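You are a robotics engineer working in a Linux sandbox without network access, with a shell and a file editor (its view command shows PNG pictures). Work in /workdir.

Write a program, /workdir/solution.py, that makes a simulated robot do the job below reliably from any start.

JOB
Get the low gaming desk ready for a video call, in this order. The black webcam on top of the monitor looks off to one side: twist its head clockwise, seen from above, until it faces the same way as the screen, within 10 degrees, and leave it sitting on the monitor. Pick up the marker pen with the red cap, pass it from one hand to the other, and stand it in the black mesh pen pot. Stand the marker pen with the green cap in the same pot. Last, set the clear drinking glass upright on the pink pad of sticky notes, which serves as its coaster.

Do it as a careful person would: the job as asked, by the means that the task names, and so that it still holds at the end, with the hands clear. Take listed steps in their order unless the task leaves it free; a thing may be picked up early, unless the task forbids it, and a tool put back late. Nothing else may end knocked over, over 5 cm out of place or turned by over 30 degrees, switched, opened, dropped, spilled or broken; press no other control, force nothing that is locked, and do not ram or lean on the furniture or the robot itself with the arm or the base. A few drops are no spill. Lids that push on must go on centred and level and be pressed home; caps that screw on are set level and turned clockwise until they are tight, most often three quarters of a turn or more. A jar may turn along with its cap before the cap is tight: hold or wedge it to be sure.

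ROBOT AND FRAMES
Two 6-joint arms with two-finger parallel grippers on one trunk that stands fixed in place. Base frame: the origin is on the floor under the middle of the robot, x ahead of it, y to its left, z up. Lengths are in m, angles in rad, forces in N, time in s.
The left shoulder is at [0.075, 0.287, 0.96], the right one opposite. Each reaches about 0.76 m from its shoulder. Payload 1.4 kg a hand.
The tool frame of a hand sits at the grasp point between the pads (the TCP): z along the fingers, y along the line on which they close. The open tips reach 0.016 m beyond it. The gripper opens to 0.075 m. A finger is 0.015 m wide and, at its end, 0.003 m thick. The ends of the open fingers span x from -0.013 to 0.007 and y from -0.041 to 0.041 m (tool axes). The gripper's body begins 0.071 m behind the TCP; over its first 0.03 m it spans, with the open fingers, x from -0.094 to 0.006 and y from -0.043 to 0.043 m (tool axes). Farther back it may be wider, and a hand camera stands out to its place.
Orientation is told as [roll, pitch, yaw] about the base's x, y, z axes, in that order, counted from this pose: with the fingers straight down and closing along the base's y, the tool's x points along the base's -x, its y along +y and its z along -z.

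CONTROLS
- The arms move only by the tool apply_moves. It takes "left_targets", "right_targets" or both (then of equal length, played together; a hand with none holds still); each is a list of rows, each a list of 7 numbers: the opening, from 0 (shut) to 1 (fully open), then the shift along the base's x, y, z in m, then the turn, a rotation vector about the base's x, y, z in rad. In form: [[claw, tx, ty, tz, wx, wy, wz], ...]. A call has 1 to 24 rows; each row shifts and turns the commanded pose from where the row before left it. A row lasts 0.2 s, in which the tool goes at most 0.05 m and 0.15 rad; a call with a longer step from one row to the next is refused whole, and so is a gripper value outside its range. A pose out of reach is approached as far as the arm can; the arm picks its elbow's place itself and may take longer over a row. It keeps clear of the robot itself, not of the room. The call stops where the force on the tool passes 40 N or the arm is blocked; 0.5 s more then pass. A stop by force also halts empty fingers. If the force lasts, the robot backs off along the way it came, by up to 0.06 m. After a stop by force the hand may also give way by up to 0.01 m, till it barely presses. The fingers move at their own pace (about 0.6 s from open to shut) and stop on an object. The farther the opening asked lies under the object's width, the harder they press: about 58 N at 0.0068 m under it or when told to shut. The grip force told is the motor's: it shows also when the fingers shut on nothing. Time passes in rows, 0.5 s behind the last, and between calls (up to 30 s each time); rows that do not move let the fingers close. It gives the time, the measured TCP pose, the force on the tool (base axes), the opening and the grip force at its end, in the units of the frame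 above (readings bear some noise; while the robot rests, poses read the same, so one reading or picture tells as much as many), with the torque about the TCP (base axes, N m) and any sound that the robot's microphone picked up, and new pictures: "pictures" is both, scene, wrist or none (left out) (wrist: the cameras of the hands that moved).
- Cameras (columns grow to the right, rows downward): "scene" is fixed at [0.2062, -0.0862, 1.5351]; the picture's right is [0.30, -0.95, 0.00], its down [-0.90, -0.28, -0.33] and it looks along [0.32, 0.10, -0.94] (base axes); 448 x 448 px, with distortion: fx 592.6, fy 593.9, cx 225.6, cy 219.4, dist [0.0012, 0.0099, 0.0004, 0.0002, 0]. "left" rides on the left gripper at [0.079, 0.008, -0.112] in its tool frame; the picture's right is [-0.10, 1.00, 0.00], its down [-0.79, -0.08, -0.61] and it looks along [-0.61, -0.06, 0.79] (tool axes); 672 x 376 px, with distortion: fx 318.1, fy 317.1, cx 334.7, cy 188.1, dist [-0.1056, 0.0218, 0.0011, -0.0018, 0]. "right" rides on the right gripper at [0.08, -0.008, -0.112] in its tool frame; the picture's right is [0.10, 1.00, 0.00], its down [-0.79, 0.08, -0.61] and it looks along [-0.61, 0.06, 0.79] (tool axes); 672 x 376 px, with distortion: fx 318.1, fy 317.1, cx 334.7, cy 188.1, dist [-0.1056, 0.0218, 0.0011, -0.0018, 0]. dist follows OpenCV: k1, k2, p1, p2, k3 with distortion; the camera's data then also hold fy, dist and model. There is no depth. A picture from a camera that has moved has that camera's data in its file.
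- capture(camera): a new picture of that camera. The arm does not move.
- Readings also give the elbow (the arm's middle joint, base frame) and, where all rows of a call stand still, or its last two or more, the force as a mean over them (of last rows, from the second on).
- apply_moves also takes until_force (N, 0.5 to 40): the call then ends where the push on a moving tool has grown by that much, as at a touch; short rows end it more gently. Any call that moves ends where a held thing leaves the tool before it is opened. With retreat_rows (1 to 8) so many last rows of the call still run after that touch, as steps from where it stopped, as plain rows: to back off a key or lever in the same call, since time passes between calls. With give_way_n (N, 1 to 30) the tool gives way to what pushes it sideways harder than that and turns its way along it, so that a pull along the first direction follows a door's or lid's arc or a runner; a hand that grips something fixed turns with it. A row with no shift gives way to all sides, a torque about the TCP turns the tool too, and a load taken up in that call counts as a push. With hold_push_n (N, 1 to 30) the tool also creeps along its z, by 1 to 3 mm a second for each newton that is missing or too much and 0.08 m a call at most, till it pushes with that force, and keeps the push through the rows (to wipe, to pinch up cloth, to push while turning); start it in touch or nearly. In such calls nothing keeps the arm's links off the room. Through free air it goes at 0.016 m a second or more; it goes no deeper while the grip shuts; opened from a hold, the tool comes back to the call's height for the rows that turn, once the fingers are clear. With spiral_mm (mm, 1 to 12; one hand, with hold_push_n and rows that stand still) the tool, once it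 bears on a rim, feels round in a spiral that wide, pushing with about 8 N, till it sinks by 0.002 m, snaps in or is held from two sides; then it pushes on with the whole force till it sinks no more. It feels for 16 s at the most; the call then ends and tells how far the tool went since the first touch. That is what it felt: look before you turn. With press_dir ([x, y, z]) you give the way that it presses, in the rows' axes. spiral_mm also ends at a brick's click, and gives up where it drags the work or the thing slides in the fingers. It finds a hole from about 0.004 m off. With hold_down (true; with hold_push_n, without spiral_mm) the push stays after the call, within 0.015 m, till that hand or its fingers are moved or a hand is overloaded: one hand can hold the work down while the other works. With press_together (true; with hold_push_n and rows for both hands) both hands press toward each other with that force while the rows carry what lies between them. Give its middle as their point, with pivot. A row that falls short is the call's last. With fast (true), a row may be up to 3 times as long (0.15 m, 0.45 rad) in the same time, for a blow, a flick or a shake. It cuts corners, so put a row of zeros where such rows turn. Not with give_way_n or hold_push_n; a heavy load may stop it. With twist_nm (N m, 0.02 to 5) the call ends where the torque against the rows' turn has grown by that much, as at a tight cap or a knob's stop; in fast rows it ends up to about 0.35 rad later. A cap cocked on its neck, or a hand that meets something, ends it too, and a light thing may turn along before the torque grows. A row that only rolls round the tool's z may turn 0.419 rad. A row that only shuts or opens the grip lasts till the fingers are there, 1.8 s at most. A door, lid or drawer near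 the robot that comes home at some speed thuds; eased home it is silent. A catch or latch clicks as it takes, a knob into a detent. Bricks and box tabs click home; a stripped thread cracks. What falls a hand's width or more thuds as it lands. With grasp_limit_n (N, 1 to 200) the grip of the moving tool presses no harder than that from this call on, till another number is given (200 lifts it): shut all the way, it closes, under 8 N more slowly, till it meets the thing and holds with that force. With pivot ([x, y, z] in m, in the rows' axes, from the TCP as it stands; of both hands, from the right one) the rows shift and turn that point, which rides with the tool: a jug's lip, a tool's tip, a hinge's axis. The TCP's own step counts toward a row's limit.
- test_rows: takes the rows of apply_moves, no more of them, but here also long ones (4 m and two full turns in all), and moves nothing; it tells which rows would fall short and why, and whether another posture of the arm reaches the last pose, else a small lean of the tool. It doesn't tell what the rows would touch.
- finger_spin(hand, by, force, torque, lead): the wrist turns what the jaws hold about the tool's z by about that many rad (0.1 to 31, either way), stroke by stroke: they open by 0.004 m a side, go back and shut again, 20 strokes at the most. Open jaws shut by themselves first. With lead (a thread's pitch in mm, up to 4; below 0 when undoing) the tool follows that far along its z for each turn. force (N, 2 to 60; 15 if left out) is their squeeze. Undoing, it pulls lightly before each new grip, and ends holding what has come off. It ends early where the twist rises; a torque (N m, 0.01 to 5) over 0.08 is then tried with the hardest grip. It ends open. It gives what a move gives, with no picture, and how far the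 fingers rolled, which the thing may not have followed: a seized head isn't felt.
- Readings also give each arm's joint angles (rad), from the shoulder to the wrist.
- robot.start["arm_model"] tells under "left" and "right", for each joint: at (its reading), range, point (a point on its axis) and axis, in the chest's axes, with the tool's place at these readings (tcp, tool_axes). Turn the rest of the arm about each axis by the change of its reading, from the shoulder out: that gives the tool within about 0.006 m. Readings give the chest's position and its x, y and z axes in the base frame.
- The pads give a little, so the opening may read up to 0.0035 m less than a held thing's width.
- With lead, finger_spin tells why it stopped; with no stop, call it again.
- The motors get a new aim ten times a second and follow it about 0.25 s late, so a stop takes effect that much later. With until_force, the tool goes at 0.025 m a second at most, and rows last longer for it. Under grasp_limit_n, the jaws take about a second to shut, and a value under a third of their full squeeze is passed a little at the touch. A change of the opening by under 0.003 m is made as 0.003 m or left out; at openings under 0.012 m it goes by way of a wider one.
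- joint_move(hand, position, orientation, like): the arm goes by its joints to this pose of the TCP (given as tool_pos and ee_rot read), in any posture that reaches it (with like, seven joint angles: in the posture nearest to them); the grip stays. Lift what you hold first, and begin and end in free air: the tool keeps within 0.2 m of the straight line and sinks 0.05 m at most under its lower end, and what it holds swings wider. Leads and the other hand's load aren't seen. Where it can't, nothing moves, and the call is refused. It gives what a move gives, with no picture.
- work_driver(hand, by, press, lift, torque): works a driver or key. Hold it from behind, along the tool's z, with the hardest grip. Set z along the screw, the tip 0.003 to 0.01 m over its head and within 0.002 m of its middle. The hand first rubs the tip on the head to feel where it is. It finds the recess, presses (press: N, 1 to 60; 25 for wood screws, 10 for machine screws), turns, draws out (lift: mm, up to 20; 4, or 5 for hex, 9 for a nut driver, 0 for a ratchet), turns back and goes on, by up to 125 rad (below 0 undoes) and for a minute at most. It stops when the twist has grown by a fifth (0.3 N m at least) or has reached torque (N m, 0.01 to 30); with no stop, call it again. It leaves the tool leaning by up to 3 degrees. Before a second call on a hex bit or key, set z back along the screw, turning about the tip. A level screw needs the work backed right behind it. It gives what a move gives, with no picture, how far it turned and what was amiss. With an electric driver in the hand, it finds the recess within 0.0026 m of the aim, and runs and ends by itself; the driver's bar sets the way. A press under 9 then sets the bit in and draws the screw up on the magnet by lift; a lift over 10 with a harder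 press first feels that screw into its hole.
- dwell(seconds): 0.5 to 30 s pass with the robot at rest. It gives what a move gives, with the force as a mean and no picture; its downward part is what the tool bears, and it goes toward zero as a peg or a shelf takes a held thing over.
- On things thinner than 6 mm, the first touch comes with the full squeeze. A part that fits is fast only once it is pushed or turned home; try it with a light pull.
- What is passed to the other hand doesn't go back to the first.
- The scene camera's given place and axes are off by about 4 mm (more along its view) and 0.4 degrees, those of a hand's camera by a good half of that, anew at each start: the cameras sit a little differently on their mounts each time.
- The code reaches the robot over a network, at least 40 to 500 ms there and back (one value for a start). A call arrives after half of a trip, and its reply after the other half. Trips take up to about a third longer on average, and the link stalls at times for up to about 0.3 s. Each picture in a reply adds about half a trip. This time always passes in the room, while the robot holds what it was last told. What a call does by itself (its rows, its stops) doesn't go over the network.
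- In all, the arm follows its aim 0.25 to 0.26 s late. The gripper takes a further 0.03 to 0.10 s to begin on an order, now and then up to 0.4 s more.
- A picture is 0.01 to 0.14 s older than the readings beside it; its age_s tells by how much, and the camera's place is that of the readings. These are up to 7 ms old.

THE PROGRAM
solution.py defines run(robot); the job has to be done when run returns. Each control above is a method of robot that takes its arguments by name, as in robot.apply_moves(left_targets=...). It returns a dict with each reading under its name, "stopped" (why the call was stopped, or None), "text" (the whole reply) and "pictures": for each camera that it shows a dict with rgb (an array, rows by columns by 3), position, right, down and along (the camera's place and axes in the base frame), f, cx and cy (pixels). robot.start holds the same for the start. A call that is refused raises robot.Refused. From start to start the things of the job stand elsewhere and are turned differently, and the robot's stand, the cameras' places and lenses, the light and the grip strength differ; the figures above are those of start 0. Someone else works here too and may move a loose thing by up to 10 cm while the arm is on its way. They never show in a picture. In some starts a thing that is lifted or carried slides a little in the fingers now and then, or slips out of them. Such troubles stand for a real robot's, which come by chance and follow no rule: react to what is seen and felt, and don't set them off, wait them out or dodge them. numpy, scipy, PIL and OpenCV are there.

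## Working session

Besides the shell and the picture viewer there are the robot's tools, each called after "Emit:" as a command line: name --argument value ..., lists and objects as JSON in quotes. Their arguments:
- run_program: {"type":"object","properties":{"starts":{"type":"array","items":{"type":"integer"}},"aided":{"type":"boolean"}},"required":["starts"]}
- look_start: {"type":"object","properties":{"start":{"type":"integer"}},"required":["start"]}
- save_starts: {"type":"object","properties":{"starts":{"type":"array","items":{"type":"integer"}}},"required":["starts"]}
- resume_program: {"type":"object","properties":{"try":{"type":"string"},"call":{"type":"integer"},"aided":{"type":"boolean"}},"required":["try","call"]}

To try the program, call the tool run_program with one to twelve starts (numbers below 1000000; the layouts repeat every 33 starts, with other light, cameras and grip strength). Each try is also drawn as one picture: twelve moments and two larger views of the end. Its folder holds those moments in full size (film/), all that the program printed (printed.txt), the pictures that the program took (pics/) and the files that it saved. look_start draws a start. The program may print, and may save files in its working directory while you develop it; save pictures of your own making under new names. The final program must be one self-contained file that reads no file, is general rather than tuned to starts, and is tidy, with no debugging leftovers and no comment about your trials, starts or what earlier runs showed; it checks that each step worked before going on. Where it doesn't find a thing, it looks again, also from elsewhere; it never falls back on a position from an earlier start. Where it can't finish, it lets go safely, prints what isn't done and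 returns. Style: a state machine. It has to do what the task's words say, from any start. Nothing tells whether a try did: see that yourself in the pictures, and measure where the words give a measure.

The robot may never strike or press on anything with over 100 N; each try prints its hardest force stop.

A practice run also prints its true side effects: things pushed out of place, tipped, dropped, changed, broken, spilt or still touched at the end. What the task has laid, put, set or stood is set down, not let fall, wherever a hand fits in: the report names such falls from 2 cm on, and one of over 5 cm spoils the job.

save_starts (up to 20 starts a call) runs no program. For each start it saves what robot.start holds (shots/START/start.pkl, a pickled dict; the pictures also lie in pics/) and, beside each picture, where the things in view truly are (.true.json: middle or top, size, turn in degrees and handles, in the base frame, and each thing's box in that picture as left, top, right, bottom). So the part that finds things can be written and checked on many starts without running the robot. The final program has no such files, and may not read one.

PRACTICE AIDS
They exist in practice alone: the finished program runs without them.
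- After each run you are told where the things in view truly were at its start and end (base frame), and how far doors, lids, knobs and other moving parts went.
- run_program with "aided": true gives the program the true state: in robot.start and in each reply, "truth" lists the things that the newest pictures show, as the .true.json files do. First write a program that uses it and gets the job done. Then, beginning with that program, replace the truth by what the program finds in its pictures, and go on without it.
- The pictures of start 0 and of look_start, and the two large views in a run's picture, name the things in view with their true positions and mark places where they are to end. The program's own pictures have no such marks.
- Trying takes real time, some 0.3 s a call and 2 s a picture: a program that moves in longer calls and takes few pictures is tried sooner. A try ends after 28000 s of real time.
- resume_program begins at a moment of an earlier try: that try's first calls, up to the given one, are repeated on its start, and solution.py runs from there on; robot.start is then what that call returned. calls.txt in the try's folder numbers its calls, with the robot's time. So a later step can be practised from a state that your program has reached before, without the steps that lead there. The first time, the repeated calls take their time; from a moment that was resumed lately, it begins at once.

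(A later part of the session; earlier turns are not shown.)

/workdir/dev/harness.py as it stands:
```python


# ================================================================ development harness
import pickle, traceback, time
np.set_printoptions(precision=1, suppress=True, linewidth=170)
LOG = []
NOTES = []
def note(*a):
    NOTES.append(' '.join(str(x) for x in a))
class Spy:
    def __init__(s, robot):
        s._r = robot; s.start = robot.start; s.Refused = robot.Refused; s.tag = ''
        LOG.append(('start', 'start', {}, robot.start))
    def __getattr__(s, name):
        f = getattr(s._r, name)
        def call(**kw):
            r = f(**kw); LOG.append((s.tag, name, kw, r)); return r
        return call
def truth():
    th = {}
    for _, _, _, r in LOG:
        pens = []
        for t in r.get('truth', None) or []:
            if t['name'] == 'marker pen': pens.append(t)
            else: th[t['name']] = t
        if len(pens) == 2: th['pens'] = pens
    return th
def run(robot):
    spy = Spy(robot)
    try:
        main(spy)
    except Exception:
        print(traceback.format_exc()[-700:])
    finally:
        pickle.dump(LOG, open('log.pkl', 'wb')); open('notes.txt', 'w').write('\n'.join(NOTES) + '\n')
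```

```bash
cd /workdir; ls; ls dev dev/src; cat dev/build.sh; cat dev/src/a_core.py
```

```text
dev
pics
runs
shots
solution.py
start0
dev:
a.png
b.png
ba.pkl
ba.py
ba2.py
ba3.py
baS.pkl
base.py
build.sh
dbg.py
e1.py
e2.py
fing.py
harness.py
kin.py
lag.py
lag2.py
lib.py
m.py
mont.py
off.py
reach1.py
reach2.py
reach3.py
scene0.png
scene1.png
scene2.png
src
summ.py
t1.py
t2.py
t3.py
t4.py
t5.py
t6.py
t7.py
v.py
v005.pkl
v007.pkl
w.py
x1.py
x2.py

dev/src:
a_core.py
b_find.py
c_move.py
d_job.py
#!/bin/bash
# usage: build.sh [experiment files...]   (no args: the final program)
cd /workdir/dev
if [ $# -eq 0 ]; then cat src/*.py > ../solution.py; else cat src/*.py harness.py "$@" > ../solution.py; fi
python3 -m py_compile ../solution.py && rm -rf ../__pycache__
"""Gets a gaming desk ready for a video call: webcam, two marker pens, drinking glass.

The arms' readings are off by some degrees, so the hand cameras first survey the desk and the
arms are calibrated from those pictures. Each thing is then found by fitting its shape to fresh
pictures just before it is handled, and each step is checked before the next one begins.
Lengths are in m and angles in rad, unless a name or a comment says degrees.
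"""
import itertools

import cv2
import numpy as np
from scipy.spatial.transform import Rotation

UP = np.array([0.0, 0.0, 1.0])
FINGERS_DOWN = np.diag([-1.0, 1.0, -1.0])
FULL_OPENING = 0.075
TIP_REACH = 0.016
DESK_GUESS = 0.31       # about how high a low desk is; the pictures tell it exactly


class Trouble(Exception):
    """A step did not go as planned."""


# ---------------------------------------------------------------- geometry

def norm(v):
    return np.linalg.norm(v, axis=-1)


def unit(v):
    v = np.asarray(v, float)
    return v / np.maximum(norm(v), 1e-12)[..., None]


def turn(vector):
    return cv2.Rodrigues(np.asarray(vector, float))[0]


def turn_between(start, end):
    return Rotation.from_matrix(end @ start.T).as_rotvec()


def heading(angle):
    return np.stack([np.cos(angle), np.sin(angle), np.zeros_like(angle)], -1)


def attitude(yaw, tilt=0.0, side=0.0):
    """Tool axes, from degrees: fingers tilted forward and to their left, then turned about z."""
    return Rotation.from_euler('xyz', [side, -tilt, yaw], degrees=True).as_matrix() @ FINGERS_DOWN


# ---------------------------------------------------------------- arms and their cameras

class Arm:
    """An arm's kinematics, and what is known of the errors in its readings."""

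    JOINTS = [0, 1, 3, 4, 5, 6]

    def __init__(self, name, start):
        model, chest = start['arm_model'][name], np.array(start['chest position'])
        self.name = name
        self.rest = np.array(model['at'])[self.JOINTS]
        self.stops = np.array(model['range'])[self.JOINTS].T
        self.low, self.high = self.stops.copy()
        self.low[2] = max(self.low[2], 0.35)    # a straighter elbow gains little reach and is hard to steer
        self.points = np.array(model['point'])[self.JOINTS] + chest
        self.axes = unit(np.array(model['axis'])[self.JOINTS])
        self.rest_tcp = np.array(model['tcp']) + chest
        self.rest_axes = Rotation.from_matrix(np.array(model['tool_axes']).T).as_matrix()
        self.offsets = np.zeros(6)      # true minus read joint angles
        self.shift = np.zeros(3)        # true minus read place of the TCP, in tool axes
        self.mount = np.zeros(3)        # true minus told place of the camera on the hand
        self.slack = np.zeros(6)        # further turn and shift of the hand in its present posture

    def joints(self, reply):
        return np.array(reply[self.name + '_joint angles'])[self.JOINTS]

    def chain(self, angles):
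        """TCP, tool axes, and each joint's point and axis at these joint angles."""
        rot, move, points, axes = np.eye(3), np.zeros(3), [], []
        for point, axis, angle in zip(self.points, self.axes, angles - self.rest):
            points.append(rot @ point + move)
            axes.append(rot @ axis)
            rot = rot @ turn(axis * angle)
            move = points[-1] - rot @ point
        return rot @ self.rest_tcp + move, rot @ self.rest_axes, np.array(points), np.array(axes)

    def true_pose(self, angles, slack=None):
        slack = self.slack if slack is None else slack
        tcp, axes = self.chain(angles + self.offsets)[:2]
        return tcp + axes @ self.shift + slack[3:], turn(slack[:3]) @ axes

    def solve(self, tcp, axes, angles, margin=0.0):
        """Joint readings, near the given ones, that truly bring the tool to a pose; and the miss."""
        angles = angles.copy()
        for _ in range(60):
            at, at_axes = self.true_pose(angles)
            error = np.r_[tcp - at, 0.15 * turn_between(at_axes, axes)]
            points, joint_axes = self.chain(angles + self.offsets)[2:]
            rates = np.c_[np.cross(joint_axes, at - points), 0.15 * joint_axes].T
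            push = error @ rates
            rates[:, ((angles >= self.high - margin) & (push > 0)) | ((angles <= self.low + margin) & (push < 0))] = 0
            step = np.linalg.solve(rates.T @ rates + 1e-4 * np.eye(6), error @ rates)
            if np.abs(step).max() < 1e-5:
                break
            angles = np.clip(angles + step * min(1.0, 0.3 / np.abs(step).max()), self.low + margin, self.high - margin)
        return angles, norm(error)


class View:
    """A picture of a hand camera, with the place from which it was truly taken."""

    def __init__(self, arm, reply):
        picture = reply['pictures'][arm.name]
        self.arm, self.rgb = arm, picture['rgb']
        self.angles, self.width = arm.joints(reply), reply[arm.name + '_width']
        self.lens = np.array([[picture['f'], 0, picture['cx']], [0, picture['fy'], picture['cy']], [0, 0, 1]])
        self.distortion = np.array(picture['dist'], float)
        tcp, tool = arm.chain(self.angles)[:2]
        axes = Rotation.from_matrix(np.array([picture[key] for key in ('right', 'down', 'along')]).T).as_matrix()
        self.seat, self.seat_axes = tool.T @ (np.array(picture['position']) - tcp), tool.T @ axes
        self.slack = np.zeros(6)
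        self.update()
        self.clear = self.beside_fingers()
        self.maps = {}

    def update(self):
        self.tcp, self.tool = self.arm.true_pose(self.angles, self.slack)
        self.place = self.tcp + self.tool @ (self.seat + self.arm.mount)
        self.axes = self.tool @ self.seat_axes

    def project(self, points):
        """Pixels of points in the base frame; far outside the picture where they cannot show."""
        c = (points - self.place) @ self.axes
        ahead = (np.abs(c[..., 0]) < 1.6 * c[..., 2]) & (np.abs(c[..., 1]) < 1.6 * c[..., 2])
        depth = np.where(ahead, c[..., 2], 1.0)
        x, y = c[..., 0] / depth, c[..., 1] / depth
        k1, k2, p1, p2 = self.distortion[:4]
        r = x * x + y * y
        radial = 1 + r * (k1 + k2 * r)
        u = self.lens[0, 0] * (x * radial + 2 * p1 * x * y + p2 * (r + 2 * x * x)) + self.lens[0, 2]
        v = self.lens[1, 1] * (y * radial + 2 * p2 * x * y + p1 * (r + 2 * y * y)) + self.lens[1, 2]
        return np.where(ahead[..., None], np.stack([u, v], -1), -999.0)

    def rays(self, pixels):
        """Unit directions of pixels, in the camera's axes."""
        flat = cv2.undistortPointsIter(np.asarray(pixels, float).reshape(-1, 1, 2), self.lens, self.distortion,
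                                       None, None, (cv2.TERM_CRITERIA_COUNT, 20, 0))[:, 0]
        return unit(np.c_[flat, np.ones(len(flat))])

    def on_level(self, pixels, height):
        rays = self.rays(pixels) @ self.axes.T
        return self.place + rays * (height - self.place[2]) / rays[:, 2:]

    def beside_fingers(self):
        """1 where the picture shows the room, 0 where it shows the hand itself."""
        clear = np.ones(self.rgb.shape[:2], np.float32)
        clear[int(self.lens[1, 2]) + 90:] = 0
        outline = np.array([[0.009, -0.001, 0.018], [0.009, 0.005, 0.018], [-0.011, -0.001, 0.018],
                            [0.009, 0.039, -0.062], [-0.045, -0.001, -0.05], [0.009, 0.027, -0.03]])
        for side in (-1, 1):
            corners = (outline + [0, self.width / 2, 0]) * [1, side, 1]
            pixels = np.round(self.project(self.tcp + corners @ self.tool.T)).astype(np.int32)
            cv2.fillConvexPoly(clear, cv2.convexHull(pixels), 0)
        return clear

    def map(self, kind):
        """The picture as the function `kind` sees it, blank where the hand is."""
        if kind not in self.maps:
            values = kind(self.rgb.astype(np.float32) / 255).astype(np.float32)
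            self.maps[kind] = values * (self.clear if values.ndim == 2 else self.clear[..., None])
        return self.maps[kind]

    def sample(self, image, pixels):
        grid = pixels.reshape(-1, pixels.shape[-2], 2).astype(np.float32)
        values = np.concatenate([cv2.remap(image, grid[i:i + 30000], None, cv2.INTER_LINEAR)
                                 for i in range(0, len(grid), 30000)])
        return values.reshape(pixels.shape[:-1] + image.shape[2:])


def camera_mount(view):
    """How far a camera sits from its told place on the hand, from the open fingers before a plain wall."""
    grey = cv2.GaussianBlur(view.rgb.mean(2).astype(np.float32), (0, 0), 0.7)
    true_tips = np.array([[0.0058, side * (view.width / 2 + 0.0002), TIP_REACH] for side in (-1, 1)])
    seen_tips = []
    for side, pixel in zip((-1, 1), view.project(view.tcp + true_tips @ view.tool.T)):
        corner = pixel.astype(int) - [20, 16]
        patch = cv2.resize(grey[corner[1]:corner[1] + 56, corner[0]:corner[0] + 40], None, fx=4, fy=4,
                           interpolation=cv2.INTER_CUBIC)
        dark, light = np.percentile(patch, [5, 70])
        labels, sizes = cv2.connectedComponentsWithStats((patch < (dark + light) / 2).astype(np.uint8))[1:3]
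        if len(sizes) != 2 or light < 1.3 * dark:
            return None
        rows, columns = np.nonzero(labels)
        top = rows.min()
        if not 8 < top < 130:
            return None
        inner = np.mean([side * (side * columns[rows == top + k]).min() - side / 2 for k in range(32, 64, 4)])
        pixels = (np.array([[columns[rows < top + 4].mean(), top], [inner, top + 46]]) + 0.5) / 4 - 0.5 + corner
        rays = view.rays(pixels) @ view.seat_axes.T
        apex, edge = view.seat + rays * (TIP_REACH - view.seat[2]) / rays[:, 2:]
        seen_tips.append([apex[0], edge[1], TIP_REACH])
    seen_tips = np.array(seen_tips)
    scale = np.ptp(true_tips[:, 1]) / np.ptp(seen_tips[:, 1])
    mount = true_tips.mean(0) - scale * (seen_tips.mean(0) - view.seat) - view.seat
    return mount if norm(mount) < 0.012 and np.ptp(seen_tips[:, 0]) < 0.0015 else None


class Calibration:
    """Finds the errors of both arms by making rays to the same marks on the screen and the desk meet."""

    ARM_SPREAD = np.r_[np.radians([0.6, 0.6, 0.7, 2.0, 1.5, 2.5]), [0.003] * 3]
    SLACK_SPREAD = np.r_[[0.003] * 3, [0.0013] * 3]
    RAY_NOISE = 0.002
    ANCHORS = 16

    def __init__(self, arms):
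        self.arms, self.views, self.marks, self.pairs = arms, [], [], []
        down, y = np.meshgrid(np.arange(0, 0.42, 0.001), np.arange(-0.42, 0.4, 0.001), indexing='ij')
        self.planes = [np.stack([np.full_like(y, 0.555), y, 0.77 - down], -1),
                       np.stack([0.64 - down, y, np.full_like(y, 0.33)], -1)]

    @staticmethod
    def find_marks(view, plane):
        """Marks in the picture laid flat on a plane: their places there, their looks and their rays."""
        pixels = view.project(plane).astype(np.float32)
        flat = cv2.remap((255 * (view.rgb.mean(2) / 255) ** 0.7).astype(np.uint8), pixels, None, cv2.INTER_CUBIC)
        mask = cv2.erode((view.sample(view.clear, pixels) > 0.99).astype(np.uint8), np.ones((9, 9), np.uint8))
        sift = cv2.SIFT_create(contrastThreshold=0.025)
        spots = {spot.pt: spot for spot in sift.detect(flat, mask) if spot.size > 2.5}
        spots = sorted(spots.values(), key=lambda spot: -spot.response)[:700]
        if len(spots) < 20:
            return None
        for spot in spots:
            spot.angle = 0
        spots, looks = sift.compute(flat, spots)
        places = np.float32([spot.pt for spot in spots])
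        rays = view.rays(cv2.remap(pixels, places[None], None, cv2.INTER_LINEAR)[0])
        return places, np.sqrt(looks / looks.sum(1, keepdims=True)), rays

    @staticmethod
    def match(first, second):
        """The rays, in each of two pictures, to the marks that they share on a plane."""
        if first is None or second is None:
            return None
        unlike = 1 - first[1] @ second[1].T + (norm(first[0][:, None] - second[0]) > 150)
        best, runner_up = np.partition(unlike, 1, axis=1)[:, :2].T
        i = np.nonzero(best < 0.7 * runner_up)[0]
        j = unlike[i].argmin(1)
        if len(i) < 15:
            return None
        agree = cv2.findHomography(first[0][i], second[0][j], cv2.RANSAC, 2.0)[1][:, 0] > 0
        if agree.sum() < 15:
            return None
        stride = agree.sum() // 80 + 1
        return first[2][i[agree][::stride]], second[2][j[agree][::stride]]

    def add(self, view):
        """Ties a picture to the first ones; tells by how many marks."""
        marks, tied = [self.find_marks(view, plane) for plane in self.planes], 0
        for index, other in enumerate(self.marks[:self.ANCHORS]):
            shared = [rays for rays in map(self.match, other, marks) if rays]
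            if shared and norm(self.views[index].place - view.place) > 0.03:
                self.pairs.append((index, len(self.views), *map(np.vstack, zip(*shared))))
                tied += len(self.pairs[-1][2])
        self.views.append(view)
        self.marks.append(marks)
        return tied

    def solve(self, rounds, tolerance):
        """Gauss-Newton rounds, with a tolerance for wrong matches that shrinks; tells the typical gap."""
        count = len(self.views)
        spread = np.r_[np.tile(self.ARM_SPREAD, 2), np.tile(self.SLACK_SPREAD, count)]
        gaps = [[np.inf]]
        for k in range(rounds if self.pairs else 0):
            limit = max(self.RAY_NOISE, tolerance * 0.65 ** k)
            stiffness, pull, gaps = np.zeros((6 * count, 6 * count)), np.zeros(6 * count), []
            for i, j, rays_i, rays_j in self.pairs:
                a, b = rays_i @ self.views[i].axes.T, rays_j @ self.views[j].axes.T
                line = self.views[j].place - self.views[i].place
                along, normal = unit(line), np.cross(a, b)
                across_a, across_b = np.cross(along, a), np.cross(b, along)
                scale = np.hypot(norm(across_a), norm(across_b))[:, None]
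                gap = normal @ along / scale[:, 0]
                slide = (normal - np.outer(normal @ along, along)) / norm(line)
                rates = np.c_[np.cross(a, across_b), -slide, np.cross(b, across_a), slide] / scale
                weighted = rates.T / (1 + (gap / limit) ** 2) ** 2 / max(limit, 2 * self.RAY_NOISE) ** 2
                rows = np.r_[6 * i:6 * i + 6, 6 * j:6 * j + 6]
                stiffness[np.ix_(rows, rows)] += weighted @ rates
                pull[rows] += weighted @ gap
                gaps.append(np.abs(gap))
            links = np.vstack([self.camera_rates(i) for i in range(count)])
            errors = np.concatenate([np.r_[arm.offsets, arm.shift] for arm in self.arms] + [v.slack for v in self.views])
            errors -= np.linalg.solve(links.T @ stiffness @ links + np.diag(spread ** -2),
                                      links.T @ pull + errors / spread ** 2)
            for arm, values in zip(self.arms, errors[:18].reshape(2, 9)):
                arm.offsets, arm.shift = values[:6], values[6:]
            for view, values in zip(self.views, errors[18:].reshape(-1, 6)):
                view.slack = values
                view.update()
        return np.median(np.concatenate(gaps))

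    def camera_rates(self, index):
        """How a picture's camera turns and shifts with each of the unknown errors."""
        view = self.views[index]
        points, axes = view.arm.chain(view.angles + view.arm.offsets)[2:]
        rates = np.zeros((6, 18 + 6 * len(self.views)))
        arm, own = 9 * self.arms.index(view.arm), 18 + 6 * index
        rates[:, arm:arm + 6] = np.c_[axes, np.cross(axes, view.place - points)].T
        rates[3:, arm + 6:arm + 9] = view.tool
        rates[:, own:own + 6] = np.eye(6)
        rates[3:, own:own + 3] = np.cross(np.eye(3), view.place - view.tcp).T
        return rates

    def screen(self):
        """A point of the screen and the yaw of the way to its back, from where the rays meet."""
        points = []
        for i, j, rays_i, rays_j in self.pairs:
            a, b = rays_i @ self.views[i].axes.T, rays_j @ self.views[j].axes.T
            normal = np.cross(a, b)
            reach = np.sum(np.cross(self.views[j].place - self.views[i].place, b) * normal, 1) / norm(normal) ** 2
            points.append((self.views[i].place + reach[:, None] * a)[norm(normal) > 0.25])
        points = np.vstack(points)
        points = points[points[:, 2] > DESK_GUESS + 0.12]
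        if len(points) < 100:
            raise Trouble('the screen was not found')
        middle, fit = np.median(points, 0), np.zeros(3)
        terms, depths = np.c_[np.ones(len(points)), (points - middle)[:, 1:]], points[:, 0] - middle[0]
        for limit in (0.05, 0.02, 0.01, 0.005, 0.003):
            near = np.abs(terms @ fit - depths) < limit
            fit = np.linalg.lstsq(terms[near], depths[near], rcond=None)[0]
        return middle + [fit[0], 0, 0], -np.arctan(fit[1])
```

```bash
cd /workdir/dev; cat src/b_find.py; cat src/c_move.py
```

```text
# ---------------------------------------------------------------- what the pictures show

def ramp(values, low, high):
    return np.clip((values - low) / (high - low), 0, 1)


def shares(rgb):
    """The shares of red, green and blue in each pixel."""
    rgb = cv2.GaussianBlur(rgb, (0, 0), 0.6) + 0.015
    return np.moveaxis(rgb / rgb.sum(2, keepdims=True), 2, 0)


def red(rgb):
    r, g, b = shares(rgb)
    return ramp(r - np.maximum(g, b), 0.12, 0.3) * ramp(np.abs(g - b), 0.11, 0.06)


def green(rgb):
    r, g, b = shares(rgb)
    return ramp(g - np.maximum(r, b), 0.05, 0.16) * ramp(b - r, 0.16, 0.1)


def pink(rgb):
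    r, g, b = shares(rgb)
    return ramp(r - g, 0.03, 0.06) * ramp(r - g, 0.22, 0.17) * ramp(b - g, -0.005, 0.012) \
        * ramp(r - b, -0.01, 0.01) * ramp(rgb.mean(2), 0.12, 0.25)


def white(rgb):
    return ramp(np.ptp(shares(rgb), axis=0), 0.16, 0.09) * ramp(rgb.mean(2), 0.08, 0.25)


def brightness(rgb):
    return np.log(cv2.GaussianBlur(rgb.mean(2), (0, 0), 0.7) + 0.03)


def edges(rgb):
    """The direction of each edge as a vector at twice its angle, of length near 1 where it is clear."""
    level = cv2.GaussianBlur(np.sqrt(rgb + 0.01), (0, 0), 0.7)
    du, dv = (cv2.Sobel(level, cv2.CV_32F, *order, scale=1 / 8) for order in ((1, 0), (0, 1)))
    uu, uv, vv = (cv2.GaussianBlur(product.mean(2), (0, 0), 0.7) for product in (du * du, du * dv, dv * dv))
    size = np.sqrt(uu + vv + 1e-9)
    return np.dstack([vv - uu, -2 * uv]) / (size * (size + 0.012))[..., None]


def colour_at(view, kind, points):
    return view.sample(view.map(kind), view.project(points))


def edge_at(view, points, tangents):
    """From -1 to 1: whether the picture has an edge that runs along the tangent at each point."""
    pixels = view.project(points)
    du, dv = np.moveaxis(unit(view.project(points + 0.001 * tangents) - pixels), -1, 0)
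    seen = view.sample(view.map(edges), pixels)
    return seen[..., 0] * (du * du - dv * dv) + seen[..., 1] * 2 * du * dv


# ---------------------------------------------------------------- shapes of the things
# Each function rates an array of guesses against one picture: 0 for no likeness, near 1 at best.

PAD_SIDE, PAD_HEIGHT = 0.076, 0.010
POT_RADIUS, POT_HEIGHT, POT_DEPTH = 0.040, 0.098, 0.091
GLASS_RADIUS, GLASS_HEIGHT = 0.039, 0.092
PEN_LENGTH, PEN_RADIUS, CAP_LENGTH, PLUG_LENGTH = 0.135, 0.0087, 0.046, 0.006
POT_RIM, GLASS_RIM = (0.0375, 0.0405), (0.0375, 0.0395)
HEAD_LENGTH, HEAD_HEIGHT, HEAD_DEPTH = 0.093, 0.033, 0.0245


def rate_pad(view, guesses):
    """Guesses: the middle of the pad's top, and its yaw."""
    normals = heading(guesses[:, 3, None] + np.repeat(np.arange(4), 12) * np.pi / 2)
    tangents = np.cross(UP, normals)
    border = guesses[:, None, :3] + PAD_SIDE / 2 * (normals + np.tile(np.linspace(-0.9, 0.9, 12), 4)[:, None] * tangents)
    facing = np.sum((view.place - border) * normals, -1) > 0
    outline = border - PAD_HEIGHT * facing[..., None] * UP
    inside = np.mean([colour_at(view, pink, border - depth * normals) for depth in (0.002, 0.008, 0.02)], 0)
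    outside = colour_at(view, pink, outline + 0.002 * normals)
    return np.mean(inside * (0.6 + 0.4 * edge_at(view, border, tangents)) - 0.5 * outside, 1)


def rate_rim(view, guesses, radii, count=72):
    """Guesses: the middle of a level rim, whose edges have these radii."""
    normals = heading(np.arange(count) * 2 * np.pi / count)
    return np.mean([edge_at(view, guesses[:, None] + radius * normals - 0.001 * UP, np.cross(UP, normals)).mean(1)
                    for radius in radii], 0)


def pen_axis(guesses):
    """Toward the cap; from the guesses' yaw and slope."""
    return heading(guesses[..., 3]) * np.cos(guesses[..., 4, None]) + UP * np.sin(guesses[..., 4, None])


def rate_pen(view, guesses, colour):
    """Guesses: the pen's middle, and the yaw and slope toward its cap."""
    along = np.linspace(-PEN_LENGTH / 2 + 0.002, PEN_LENGTH / 2 - 0.002, 44)
    cap = ramp(along, PEN_LENGTH / 2 - CAP_LENGTH, PEN_LENGTH / 2 - CAP_LENGTH + 0.001)
    barrel = (1 - cap) * (along > PLUG_LENGTH - PEN_LENGTH / 2)
    axis = pen_axis(guesses)[:, None]
    line = guesses[:, None, :3] + along[:, None] * axis
    side = PEN_RADIUS * unit(np.cross(axis, view.place - line))
    front = np.cross(side, axis)
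    skin = [line + 0.8 * front + sign * 0.6 * side for sign in (-1, 1)]
    coloured, pale = (np.mean([colour_at(view, kind, points) for points in skin], 0) for kind in (colour, white))
    spill = np.mean([colour_at(view, colour, line + sign * 1.3 * side) for sign in (-1, 1)], 0)
    outline = np.mean([edge_at(view, line + sign * side, axis) for sign in (-1, 1)], 0)
    return np.mean((1 - barrel) * (coloured - 0.5 * spill) + barrel * (0.4 * pale - coloured) + 0.6 * outline, 1)


def head_outline():
    """Points round the face of the webcam's head, and their normals, as (along, up)."""
    straight, radius = (HEAD_LENGTH - HEAD_HEIGHT) / 2, HEAD_HEIGHT / 2
    angles = np.r_[np.linspace(-1.5, 1.5, 16), [np.pi / 2] * 16]
    normals = np.c_[np.cos(angles), np.sin(angles)]
    points = np.c_[straight * np.r_[np.ones(16), np.linspace(0.95, -0.95, 16)], np.zeros(32)] + radius * normals
    return np.r_[points, -points], np.r_[normals, -normals]


def rate_head(view, guesses, upward):
    """Guesses: the middle of the webcam's head, and the yaw of the way to its back."""
    along = unit(np.cross(upward, heading(guesses[:, 3])))
    back, face = np.cross(along, upward)[:, None], np.stack([along, np.broadcast_to(upward, along.shape)], 1)
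    points, normals = (part @ face for part in head_outline())
    points = points + guesses[:, None, :3]
    total = 0
    for sign in (-1, 1):
        rim = points + sign * HEAD_DEPTH / 2 * back
        sight = unit(view.place - rim)
        sees_face, sees_side = sign * np.sum(sight * back, -1), np.sum(sight * normals, -1)
        outward = unit(normals * np.abs(sees_face)[..., None] + sign * back * np.abs(sees_side)[..., None])
        step = 0.005 * norm(view.place - rim)[..., None] * outward
        outer, inner = view.project(rim + step), view.project(rim - step)
        seen = (view.sample(view.clear, outer) > 0.99) & (view.sample(view.clear, inner) > 0.99)
        contrast = view.sample(view.map(brightness), outer) - view.sample(view.map(brightness), inner)
        total += np.mean(np.tanh(1.5 * contrast) * seen * (sees_face * sees_side < 0), 1)
    return total


# ---------------------------------------------------------------- fitting shapes to pictures

def grid(*ranges):
    return np.stack(np.meshgrid(*ranges, indexing='ij'), -1).reshape(-1, len(ranges))


def rate(shape, views, guesses, *details):
    guesses = np.atleast_2d(guesses)
    return np.concatenate([np.mean([shape(view, guesses[i:i + 2000], *details) for view in views], 0)
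                           for i in range(0, len(guesses), 2000)])


def climb(score, start, spread, rounds=14):
    """The best guess near a start, by drawing ever closer round the best ones; and its score."""
    draws, spread = np.random.default_rng(0), np.asarray(spread, float)
    middle, shape = np.array(start, float), np.eye(len(spread))
    for _ in range(rounds):
        steps = draws.standard_normal((40, len(spread))) @ np.linalg.cholesky(shape).T
        steps = np.r_[steps, -steps]
        best = steps[np.argsort(-score(middle + steps * spread))[:12]]
        middle += best.mean(0) * spread
        shape = 0.4 * shape + 0.6 * best.T @ best / len(best) + 1e-9 * np.eye(len(spread))
    return middle, score(middle[None])[0]


def search(score, seeds, spread, tries=4):
    """Climbs from the best few of the seeds that lie apart."""
    values, found = score(seeds), []
    for _ in range(tries):
        if np.isfinite(values.max()):
            seed = seeds[values.argmax()]
            found.append(climb(score, seed, spread))
            values[np.all(np.abs(seeds - seed) <= 2.5 * np.asarray(spread), 1)] = -np.inf
    return max(found, key=lambda fit: fit[1])


def best_rating(shape, views, guess, *details):
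    """The mean rating of a guess in the two pictures that show it best."""
    return np.mean(sorted(shape(view, guess[None], *details)[0] for view in views)[-2:])


def find_pad(views, area, level, free=0.0):
    """The pad within an area (x from, x to, y from, y to), its height free by so much; and its rating."""
    seeds = grid(np.arange(*area[:2], 0.012), np.arange(*area[2:], 0.012), [level + PAD_HEIGHT], [-0.5, 0, 0.5])
    pad = search(lambda guesses: rate(rate_pad, views, guesses), seeds, [0.006, 0.006, free, 0.2], 2)[0]
    return pad, best_rating(rate_pad, views, pad)


def find_rim(views, area, height, radii, free=0.0, apart=None):
    """The middle of a rim within an area, and not at the place `apart`; and its rating."""
    seeds = grid(np.arange(*area[:2], 0.003), np.arange(*area[2:], 0.003), height + np.unique([-free, free]))
    if apart is not None:
        seeds = seeds[norm(seeds[:, :2] - apart[:2]) > 0.06]
    seeds = seeds[np.argsort(-rate(rate_rim, views, seeds, [np.mean(radii)], 24))[:300]]
    rim = search(lambda guesses: rate(rate_rim, views, guesses, radii), seeds, [0.002, 0.002, free])[0]
    return rim, best_rating(rate_rim, views, rim, radii)


def fit_pen(views, seeds, colour, spread):
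    pen = search(lambda guesses: rate(rate_pen, views, guesses, colour), np.atleast_2d(seeds), spread, 3)[0]
    return pen, best_rating(rate_pen, views, pen, colour)


def find_pen(views, area, heights, colour, free=0.0):
    """A pen that lies within an area at one of some heights; and its rating."""
    caps = grid(np.arange(*area[:2], 0.006), np.arange(*area[2:], 0.006), heights)
    around = 0.004 * heading(np.arange(6) * np.pi / 3)
    caps = caps[np.argsort(-np.mean([colour_at(view, colour, caps[:, None] + around) for view in views], (0, 2)))[:50]]
    which, yaws = grid(np.arange(len(caps)), np.arange(0, 2 * np.pi, 0.1)).T
    seeds = np.c_[caps[which.astype(int)] - (PEN_LENGTH - CAP_LENGTH) / 2 * heading(yaws), yaws, 0 * yaws]
    return fit_pen(views, seeds, colour, [0.004, 0.004, free, 0.06, 0])


# ---------------------------------------------------------------- moving

BRISK, CALM, SLOW = (0.03, 0.1), (0.012, 0.07), (0.004, 0.035)      # shift and turn in a row


def waypoints(poses, pace):
    """The poses, one a row, of a way through the given ones that eases in and out."""
    legs = np.array([np.r_[b[0] - a[0], turn_between(a[1], b[1])] for a, b in zip(poses, poses[1:])])
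    marks = np.r_[0, np.cumsum(np.maximum(norm(legs[:, :3]) / pace[0], norm(legs[:, 3:]) / pace[1]) + 1e-9)]
    count = int(np.ceil(marks[-1])) + 2
    speeds = np.minimum(np.minimum(np.arange(count), np.arange(count)[::-1]) + 1, 3)
    for mark in np.cumsum(speeds) / speeds.sum() * marks[-1]:
        leg = min(np.searchsorted(marks, mark), len(legs)) - 1
        step = legs[leg] * (mark - marks[leg]) / (marks[leg + 1] - marks[leg])
        yield poses[leg][0] + step[:3], turn(step[3:]) @ poses[leg][1]


class Hand:
    """Moves one arm to true poses and takes its pictures.

    Friction holds each joint back behind its command, so the command leads by as much, whichever
    way the joint turns; how much that is, is learnt from where the joints come to rest.
    """

    USUAL_LEAD = np.array([0.004, 0.011, 0.008, 0.007, 0.007, 0.005])

    def __init__(self, name, job):
        self.name, self.job = name, job
        self.arm = Arm(name, job.robot.start)
        self.opening = float(np.clip(self.width, 0, FULL_OPENING))
        self.command = self.angles
        self.lead_down, self.lead_up = -self.USUAL_LEAD, self.USUAL_LEAD

    @property
    def width(self):
        return self.job.reply[self.name + '_width']

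    @property
    def angles(self):
        return self.arm.joints(self.job.reply)

    def pose(self):
        return self.arm.true_pose(self.angles)

    def miss(self, tcp, axes):
        at, at_axes = self.pose()
        return np.r_[tcp - at, turn_between(at_axes, axes)]

    def reaches(self, tcp, axes):
        return self.arm.solve(tcp, axes, self.arm.rest, 0.03)[1] < 0.0005

    def send(self, rows, **options):
        """Plays rows; a call that ends early is trouble."""
        for part in np.array_split(np.array(rows), (len(rows) + 23) // 24):
            reply = self.job.reply = self.job.robot.apply_moves(**{self.name + '_targets': part.tolist()}, **options)
            cause = reply['stopped'] or next((key for key in reply if 'out of reach' in key), None)
            if cause:
                self.command = self.angles
                raise Trouble(f'the {self.name} hand was stopped ({cause})')

    def move(self, *goals, pace=BRISK, free=True):
        """Takes the TCP through poses; `free` says that it presses on nothing."""
        angles, rows = self.angles, []
        lead, aim = self.command - angles, self.arm.chain(self.command)[:2]
        for pose in waypoints([self.pose(), *goals], pace):
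            before, angles = angles, self.arm.solve(*pose, angles, 0.004)[0]
            lead = np.clip(lead + 8 * (angles - before), self.lead_down, self.lead_up)
            self.command = np.clip(angles + lead, self.arm.stops[0] + 0.001, self.arm.stops[1] - 0.001)
            last, aim = aim, self.arm.chain(self.command)[:2]
            step = np.r_[aim[0] - last[0], turn_between(last[1], aim[1])]
            parts = int(max(norm(step[:3]) / 0.048, norm(step[3:]) / 0.145)) + 1
            rows += [[self.opening / FULL_OPENING, *(step / parts)]] * parts
        self.send(rows)
        if free:
            short, usual = 0.6 * (angles - self.angles), self.USUAL_LEAD
            self.lead_up = np.clip(self.lead_up + short * (lead >= self.lead_up), 0.2 * usual, 2.2 * usual)
            self.lead_down = np.clip(self.lead_down + short * (lead <= self.lead_down), -2.2 * usual, -0.2 * usual)

    def settle(self, tcp, axes, tolerance=0.001, tries=5):
        """Moves to a pose close by, and works off what it then still misses."""
        for _ in range(tries):
            miss = self.miss(tcp, axes)
            if norm(miss[:3]) < tolerance and norm(miss[3:]) < 15 * tolerance:
                break
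            self.move((tcp, axes), pace=SLOW)

    def creep(self, start, end, axes, steps):
        """Goes along a line in steps, each of which mends the miss of the one before."""
        for k in range(1, steps + 1):
            self.move((start + (end - start) * k / steps, axes), pace=SLOW)

    def grip(self, opening, force=None):
        """Sets the jaws' opening, with a limit to their squeeze, and waits till they are there."""
        self.opening = float(np.clip(opening, 0, FULL_OPENING))
        self.send([[self.opening / FULL_OPENING, 0, 0, 0, 0, 0, 0]] * 3, **({'grasp_limit_n': force} if force else {}))

    def picture(self):
        return View(self.arm, {**self.job.reply, **self.job.robot.capture(camera=self.name)})

    def look(self):
        """A picture that is tied to the earlier ones, which also tells where the hand truly is."""
        view = self.picture()
        self.job.calibration.add(view)
        self.job.calibration.solve(6, 0.012)
        view.update()
        self.arm.slack = view.slack
        return view
```

```bash
cd /workdir/dev; cat src/d_job.py; cat harness.py dbg.py x2.py lib.py w.py
```

```text
# ---------------------------------------------------------------- the job

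# Left hand's TCP and attitude for the survey; the right hand's are their mirror image about SURVEY_MIDDLE.
SURVEY = [((0.37, 0.08, 0.80), (10, 8, 10)), ((0.40, 0.22, 0.80), (-55, 20, 0)), ((0.35, 0.10, 0.66), (-5, -15, 0)),
          ((0.33, 0.06, 0.57), (15, 30, 0)), ((0.34, 0.22, 0.58), (-45, 20, 0)), ((0.33, 0.15, 0.55), (-90, 15, 0)),
          ((0.37, 0.12, 0.60), (-75, 60, 0))]
WALL_LOOKS = [((0.41, 0.17, 0.87), (-10, 45, 0)), ((0.42, 0.14, 0.93), (-15, 55, 0)), ((0.42, 0.22, 0.93), (5, 55, 0))]
SURVEY_MIDDLE = -0.035
WEBCAM_LEAN = 0.05      # the webcam sits on the monitor leaning back by this much


class Job:
    """The states of the job: each does one step, checks it and tells the state to go on with."""

    def __init__(self, robot):
        self.robot, self.reply = robot, robot.start
        self.left, self.right = Hand('left', self), Hand('right', self)
        self.calibration = Calibration([self.left.arm, self.right.arm])
        self.views = []

    # ------------------------------------------------------------ survey

    def mirrored(self, hand, tcp, angles):
        if hand is self.left:
            return np.array(tcp), attitude(*angles)
        return np.array([tcp[0], 2 * SURVEY_MIDDLE - tcp[1], tcp[2]]), attitude(-angles[0], angles[1], -angles[2])

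    def park(self, hand):
        tcp = hand.pose()[0]
        low = [self.mirrored(hand, (0.35, 0.22, 0.66), (-30, 20, 0))] if tcp[2] < 0.7 else []
        hand.move(*low, self.mirrored(hand, (0.35, 0.25, 0.86), (-10, 10, 0)))

    def survey(self):
        self.left.move((np.array([0.34, 0.26, 0.95]), attitude(0)))
        for hand in (self.right, self.left):
            hand.opening = FULL_OPENING
            for place in WALL_LOOKS:
                hand.move(self.mirrored(hand, *place))
                mount = camera_mount(hand.picture())
                if mount is not None:
                    hand.arm.mount = mount
                    break
            hand.opening = 0.003
            for place in SURVEY:
                hand.move(self.mirrored(hand, *place))
                self.views.append(hand.picture())
                self.calibration.add(self.views[-1])
            self.park(hand)
        if self.calibration.solve(20, 0.1) > 0.002:
            raise Trouble('the pictures of the survey do not agree')
        self.screen, self.screen_yaw = self.calibration.screen()
        return 'find_webcam'

    # ------------------------------------------------------------ webcam

    def head_axis(self):
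        return unit(UP + WEBCAM_LEAN * heading(self.screen_yaw))

    def fit_head(self, views, seeds):
        head, score = search(lambda guesses: rate(rate_head, views, guesses, self.head_axis()), seeds, [0.003] * 3 + [0.1])
        head[3] = (head[3] - self.screen_yaw + np.pi / 2) % np.pi - np.pi / 2 + self.screen_yaw
        note('head', head[:3] * 1000, np.degrees(head[3] - self.screen_yaw).round(1), round(score, 2), [round(float(rate_head(v, head[None], self.head_axis())[0]), 2) for v in views])
        return head, score

    def find_webcam(self):
        left, face = self.left, self.screen[0]
        left.opening, views = FULL_OPENING, []
        for y, yaw in ((0.16, -25), (0.03, 0)):
            left.move((np.array([max(face - 0.12, 0.41), y, 0.85]), attitude(yaw, 25)))
            views.append(left.look())
        seeds = grid([face + 0.005], np.arange(-0.15, 0.22, 0.004), np.arange(0.70, 0.78, 0.004), np.radians([-45, -15, 15, 45]))
        self.head, score = self.fit_head(views, seeds)
        if score < 0.3:
            raise Trouble('the webcam was not found')
        return 'twist_webcam'

    def head_grip(self, yaw, tilt, lean, sink=0.0):
        """The hand's pose on the webcam's head when that has this yaw; tilt and lean in degrees."""
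        leaning = turn(np.radians(lean) * np.cross(UP, heading(self.screen_yaw)))
        return self.head[:3] + (0.004 - sink) * UP - 0.002 * heading(yaw), leaning @ attitude(np.degrees(yaw) - 90, tilt)

    def twist_webcam(self):
        left = self.left
        for hold in ((40, 2), (44, 0), (46, -3), (47, -6)):
            if left.reaches(*self.head_grip(self.screen_yaw, *hold)):
                break
        note('hold', hold)
        tcp, axes = self.head_grip(self.head[3], *hold)
        left.opening = 0.065
        left.move((tcp - 0.06 * axes[:, 2] + 0.04 * UP, axes))
        left.look()
        left.move((tcp - 0.05 * axes[:, 2], axes), pace=CALM)
        left.look()
        self.head, score = self.fit_head(self.calibration.views[-4:], self.head[None])
        tcp, axes = self.head_grip(self.head[3], *hold)
        left.creep(tcp - 0.05 * axes[:, 2], tcp, axes, 2)
        self.mark('crept', (tcp, axes))
        left.settle(tcp, axes)
        self.mark('at', (tcp, axes))
        left.grip(0, 12)
        self.mark('grip')
        for yaws in np.array_split(np.linspace(self.head[3], self.screen_yaw, 10), 3):
            left.move(*[self.head_grip(yaw, *hold, sink=0.005) for yaw in yaws], pace=SLOW, free=False)
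            self.mark('turn', self.head_grip(yaws[-1], *hold))
        left.grip(FULL_OPENING)
        self.mark('open')
        tcp, axes = self.head_grip(self.screen_yaw, *hold)
        left.move((tcp + 0.045 * UP - 0.02 * axes[:, 2], axes), pace=SLOW)
        self.mark('out')
        return 'check_webcam'

    def mark(self, *a):
        pass


# ================================================================ development harness
import pickle, traceback, time
np.set_printoptions(precision=1, suppress=True, linewidth=170)
LOG = []
NOTES = []
def note(*a):
    NOTES.append(' '.join(str(x) for x in a))
class Spy:
    def __init__(s, robot):
        s._r = robot; s.start = robot.start; s.Refused = robot.Refused; s.tag = ''
        LOG.append(('start', 'start', {}, robot.start))
    def __getattr__(s, name):
        f = getattr(s._r, name)
        def call(**kw):
            r = f(**kw); LOG.append((s.tag, name, kw, r)); return r
        return call
def truth():
    th = {}
    for _, _, _, r in LOG:
        pens = []
        for t in r.get('truth', None) or []:
            if t['name'] == 'marker pen': pens.append(t)
            else: th[t['name']] = t
        if len(pens) == 2: th['pens'] = pens
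    return th
def run(robot):
    spy = Spy(robot)
    try:
        main(spy)
    except Exception:
        print(traceback.format_exc()[-700:])
    finally:
        pickle.dump(LOG, open('log.pkl', 'wb')); open('notes.txt', 'w').write('\n'.join(NOTES) + '\n')
def short(t):
    return f"{(np.array(t['centre'])*1000).round().astype(int).tolist()} " + (f"now {t['now']}" if 'now' in t else f"yaw {t['yaw']} tilt {t['tilt']}")
def make_mark(names, hands, camera):
    def mark(self, tag, goal=None):
        self.robot.tag = tag
        r = self.robot.capture(camera=camera or hands[0])
        o = [tag]
        for n in hands:
            h = getattr(self, n)
            o += [n[0], (h.pose()[0] * 1000).round(1), 'w', round(h.width * 1000, 1), 'g', self.reply[n + '_gripper_force'], 'F', self.reply[n + '_wrist_force']]
        if goal is not None: o += ['miss', getattr(self, hands[0]).miss(*goal) * [1e3, 1e3, 1e3, 57, 57, 57]]
        o += [short(t) for t in r.get('truth') or [] if t['name'] in names]
        if self.reply.get('sound') or 'sound' in self.reply['text']: o += [[l for l in self.reply['text'].split('\n') if 'sound' in l]]
        note(*o); self.robot.tag = ''
    return mark
def main(robot):
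    Job.mark = make_mark(('webcam head', 'webcam'), ['left'], None)
    j = Job(robot); j.survey(); note('screen', j.screen * 1000, np.degrees(j.screen_yaw)); j.find_webcam(); j.twist_webcam()
import sys,glob,pickle,time,os
for f in sorted(glob.glob('/workdir/dev/src/[a-c]_*.py')): exec(compile(open(f).read(),f,'exec'))
np.set_printoptions(precision=1,suppress=True,linewidth=170)
def truths(log):
    th={}
    for _,r in log:
        for t in r.get('truth',[]) or []:
            n=t['name']
            if n=='marker pen': continue
            th.setdefault(n,t)
    return th
def load005(d,use=None):
    log=pickle.load(open(d+'/log.pkl','rb')); st=log[0][1]
    arms={h:Arm(h,st) for h in('left','right')}; V={}
    for tag,r in log[1:]:
        for c in r.get('pictures',{}):
            if c!='scene':
                V[tag]=View(arms[c],r)
                if tag in('web_far','calR'):
                    m=camera_mount(V[tag]); arms[c].mount=m if m is not None else np.zeros(3)
    cal=Calibration(list(arms.values()))
    for tag,v in V.items():
        v.update()
        cal.add(v)
    gap=cal.solve(20,0.1)
    for v in V.values(): v.update()
    return V,arms,cal,truths(log),gap
def loadrun(d,skip=()):
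    log=pickle.load(open(d+'/log.pkl','rb')); st=log[0][3]
    arms={h:Arm(h,st) for h in('left','right')}; V={}; last=st; th={}
    for tag,name,kw,r in log:
        for t in r.get('truth') or []: th.setdefault(t['name'],t)
        if name=='capture':
            c=kw['camera']; V[tag]=View(arms[c],{**last,**r})
            if tag[1]=='0':
                m=camera_mount(V[tag]); 
                if m is None: print('no mount',tag)
                else: arms[c].mount=m
                V[tag].update()
        elif 'left_width' in r: last=r
    return V,arms,th
def evaluate(V,th):
    G=np.array(th['tumbler']['centre']);P=np.array(th['pen pot']['centre'])+[0,0,0.049];W=np.array(th['webcam head']['centre']);N=np.array(th['sticky notes']['centre'])+[0,0,.005]
    low=[v for t,v in V.items() if t[1] in'356']; high=[v for t,v in V.items() if t[1] in'01']
    f,s=search(lambda q:rate(rate_head,high,q,unit([0.05,0,1])),grid(*[W[i]+np.arange(-.016,.017,.004) for i in range(3)],[0.7]),[.003]*3+[.1],2)
    o=['head',(f[:3]-W)*1000,np.degrees(f[3]).round(1),round(s,2)]
    f,s=search(lambda q:rate(rate_pot,low,q),grid(*[P[i]+np.arange(-.018,.019,.003) for i in range(3)]),[.002]*3,2); o+=['pot',(f-P)*1000,round(s,2)]
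    f,s=climb(lambda q:rate(rate_pad,low,q),np.r_[N,0],[.008]*3+[.1],20); o+=['pad',(f[:3]-N)*1000,round(s,2)]
    c=G+[-.012,0,.055]; f,s=climb(lambda q:rate(rate_pen,low,q,red),np.r_[c,-np.pi/2,0],[.005]*3+[.05,.03],20); o+=['pen',(f[:3]-c)*1000,np.degrees(f[3:]),round(s,2)]
    print('   ',*o)
import sys,cv2,numpy as np,pickle,glob,fnmatch
sys.path.insert(0,'/workdir/dev')
from mont import mont
def pics(pattern,tags):
    for d in sorted(sum([glob.glob('/workdir/runs/'+p) for p in pattern.split(',')],[])):
        log=pickle.load(open(d+'/log.pkl','rb'))
        for i,(tag,name,kw,r) in enumerate(log):
            if any(fnmatch.fnmatch(tag,t) or t==str(i) for t in tags):
                for c,p in (r.get('pictures') or {}).items():
                    yield d.split('/')[-1],f'{i} {tag}',c,p
if __name__=='__main__':
    out,cols,sc,g,pattern,tags=sys.argv[1],int(sys.argv[2]),float(sys.argv[3]),float(sys.argv[4]),sys.argv[5],sys.argv[6].split(',')
    crop=[int(v) for v in sys.argv[7].split(',')] if len(sys.argv)>7 else None
    ims=[]
    for d,tag,c,p in pics(pattern,tags):
        im=p['rgb'][:,:,::-1]
        if crop: im=im[crop[1]:crop[3],crop[0]:crop[2]]
        im=(255*(im/255.)**g).astype(np.uint8)
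        im=cv2.resize(im,None,fx=sc,fy=sc,interpolation=cv2.INTER_CUBIC if sc>1 else cv2.INTER_AREA)
        cv2.putText(im,d[9:]+': '+tag,(5,15),0,0.45,(0,255,255),1); ims.append(im)
    cv2.imwrite(out,mont(ims,cols))
```

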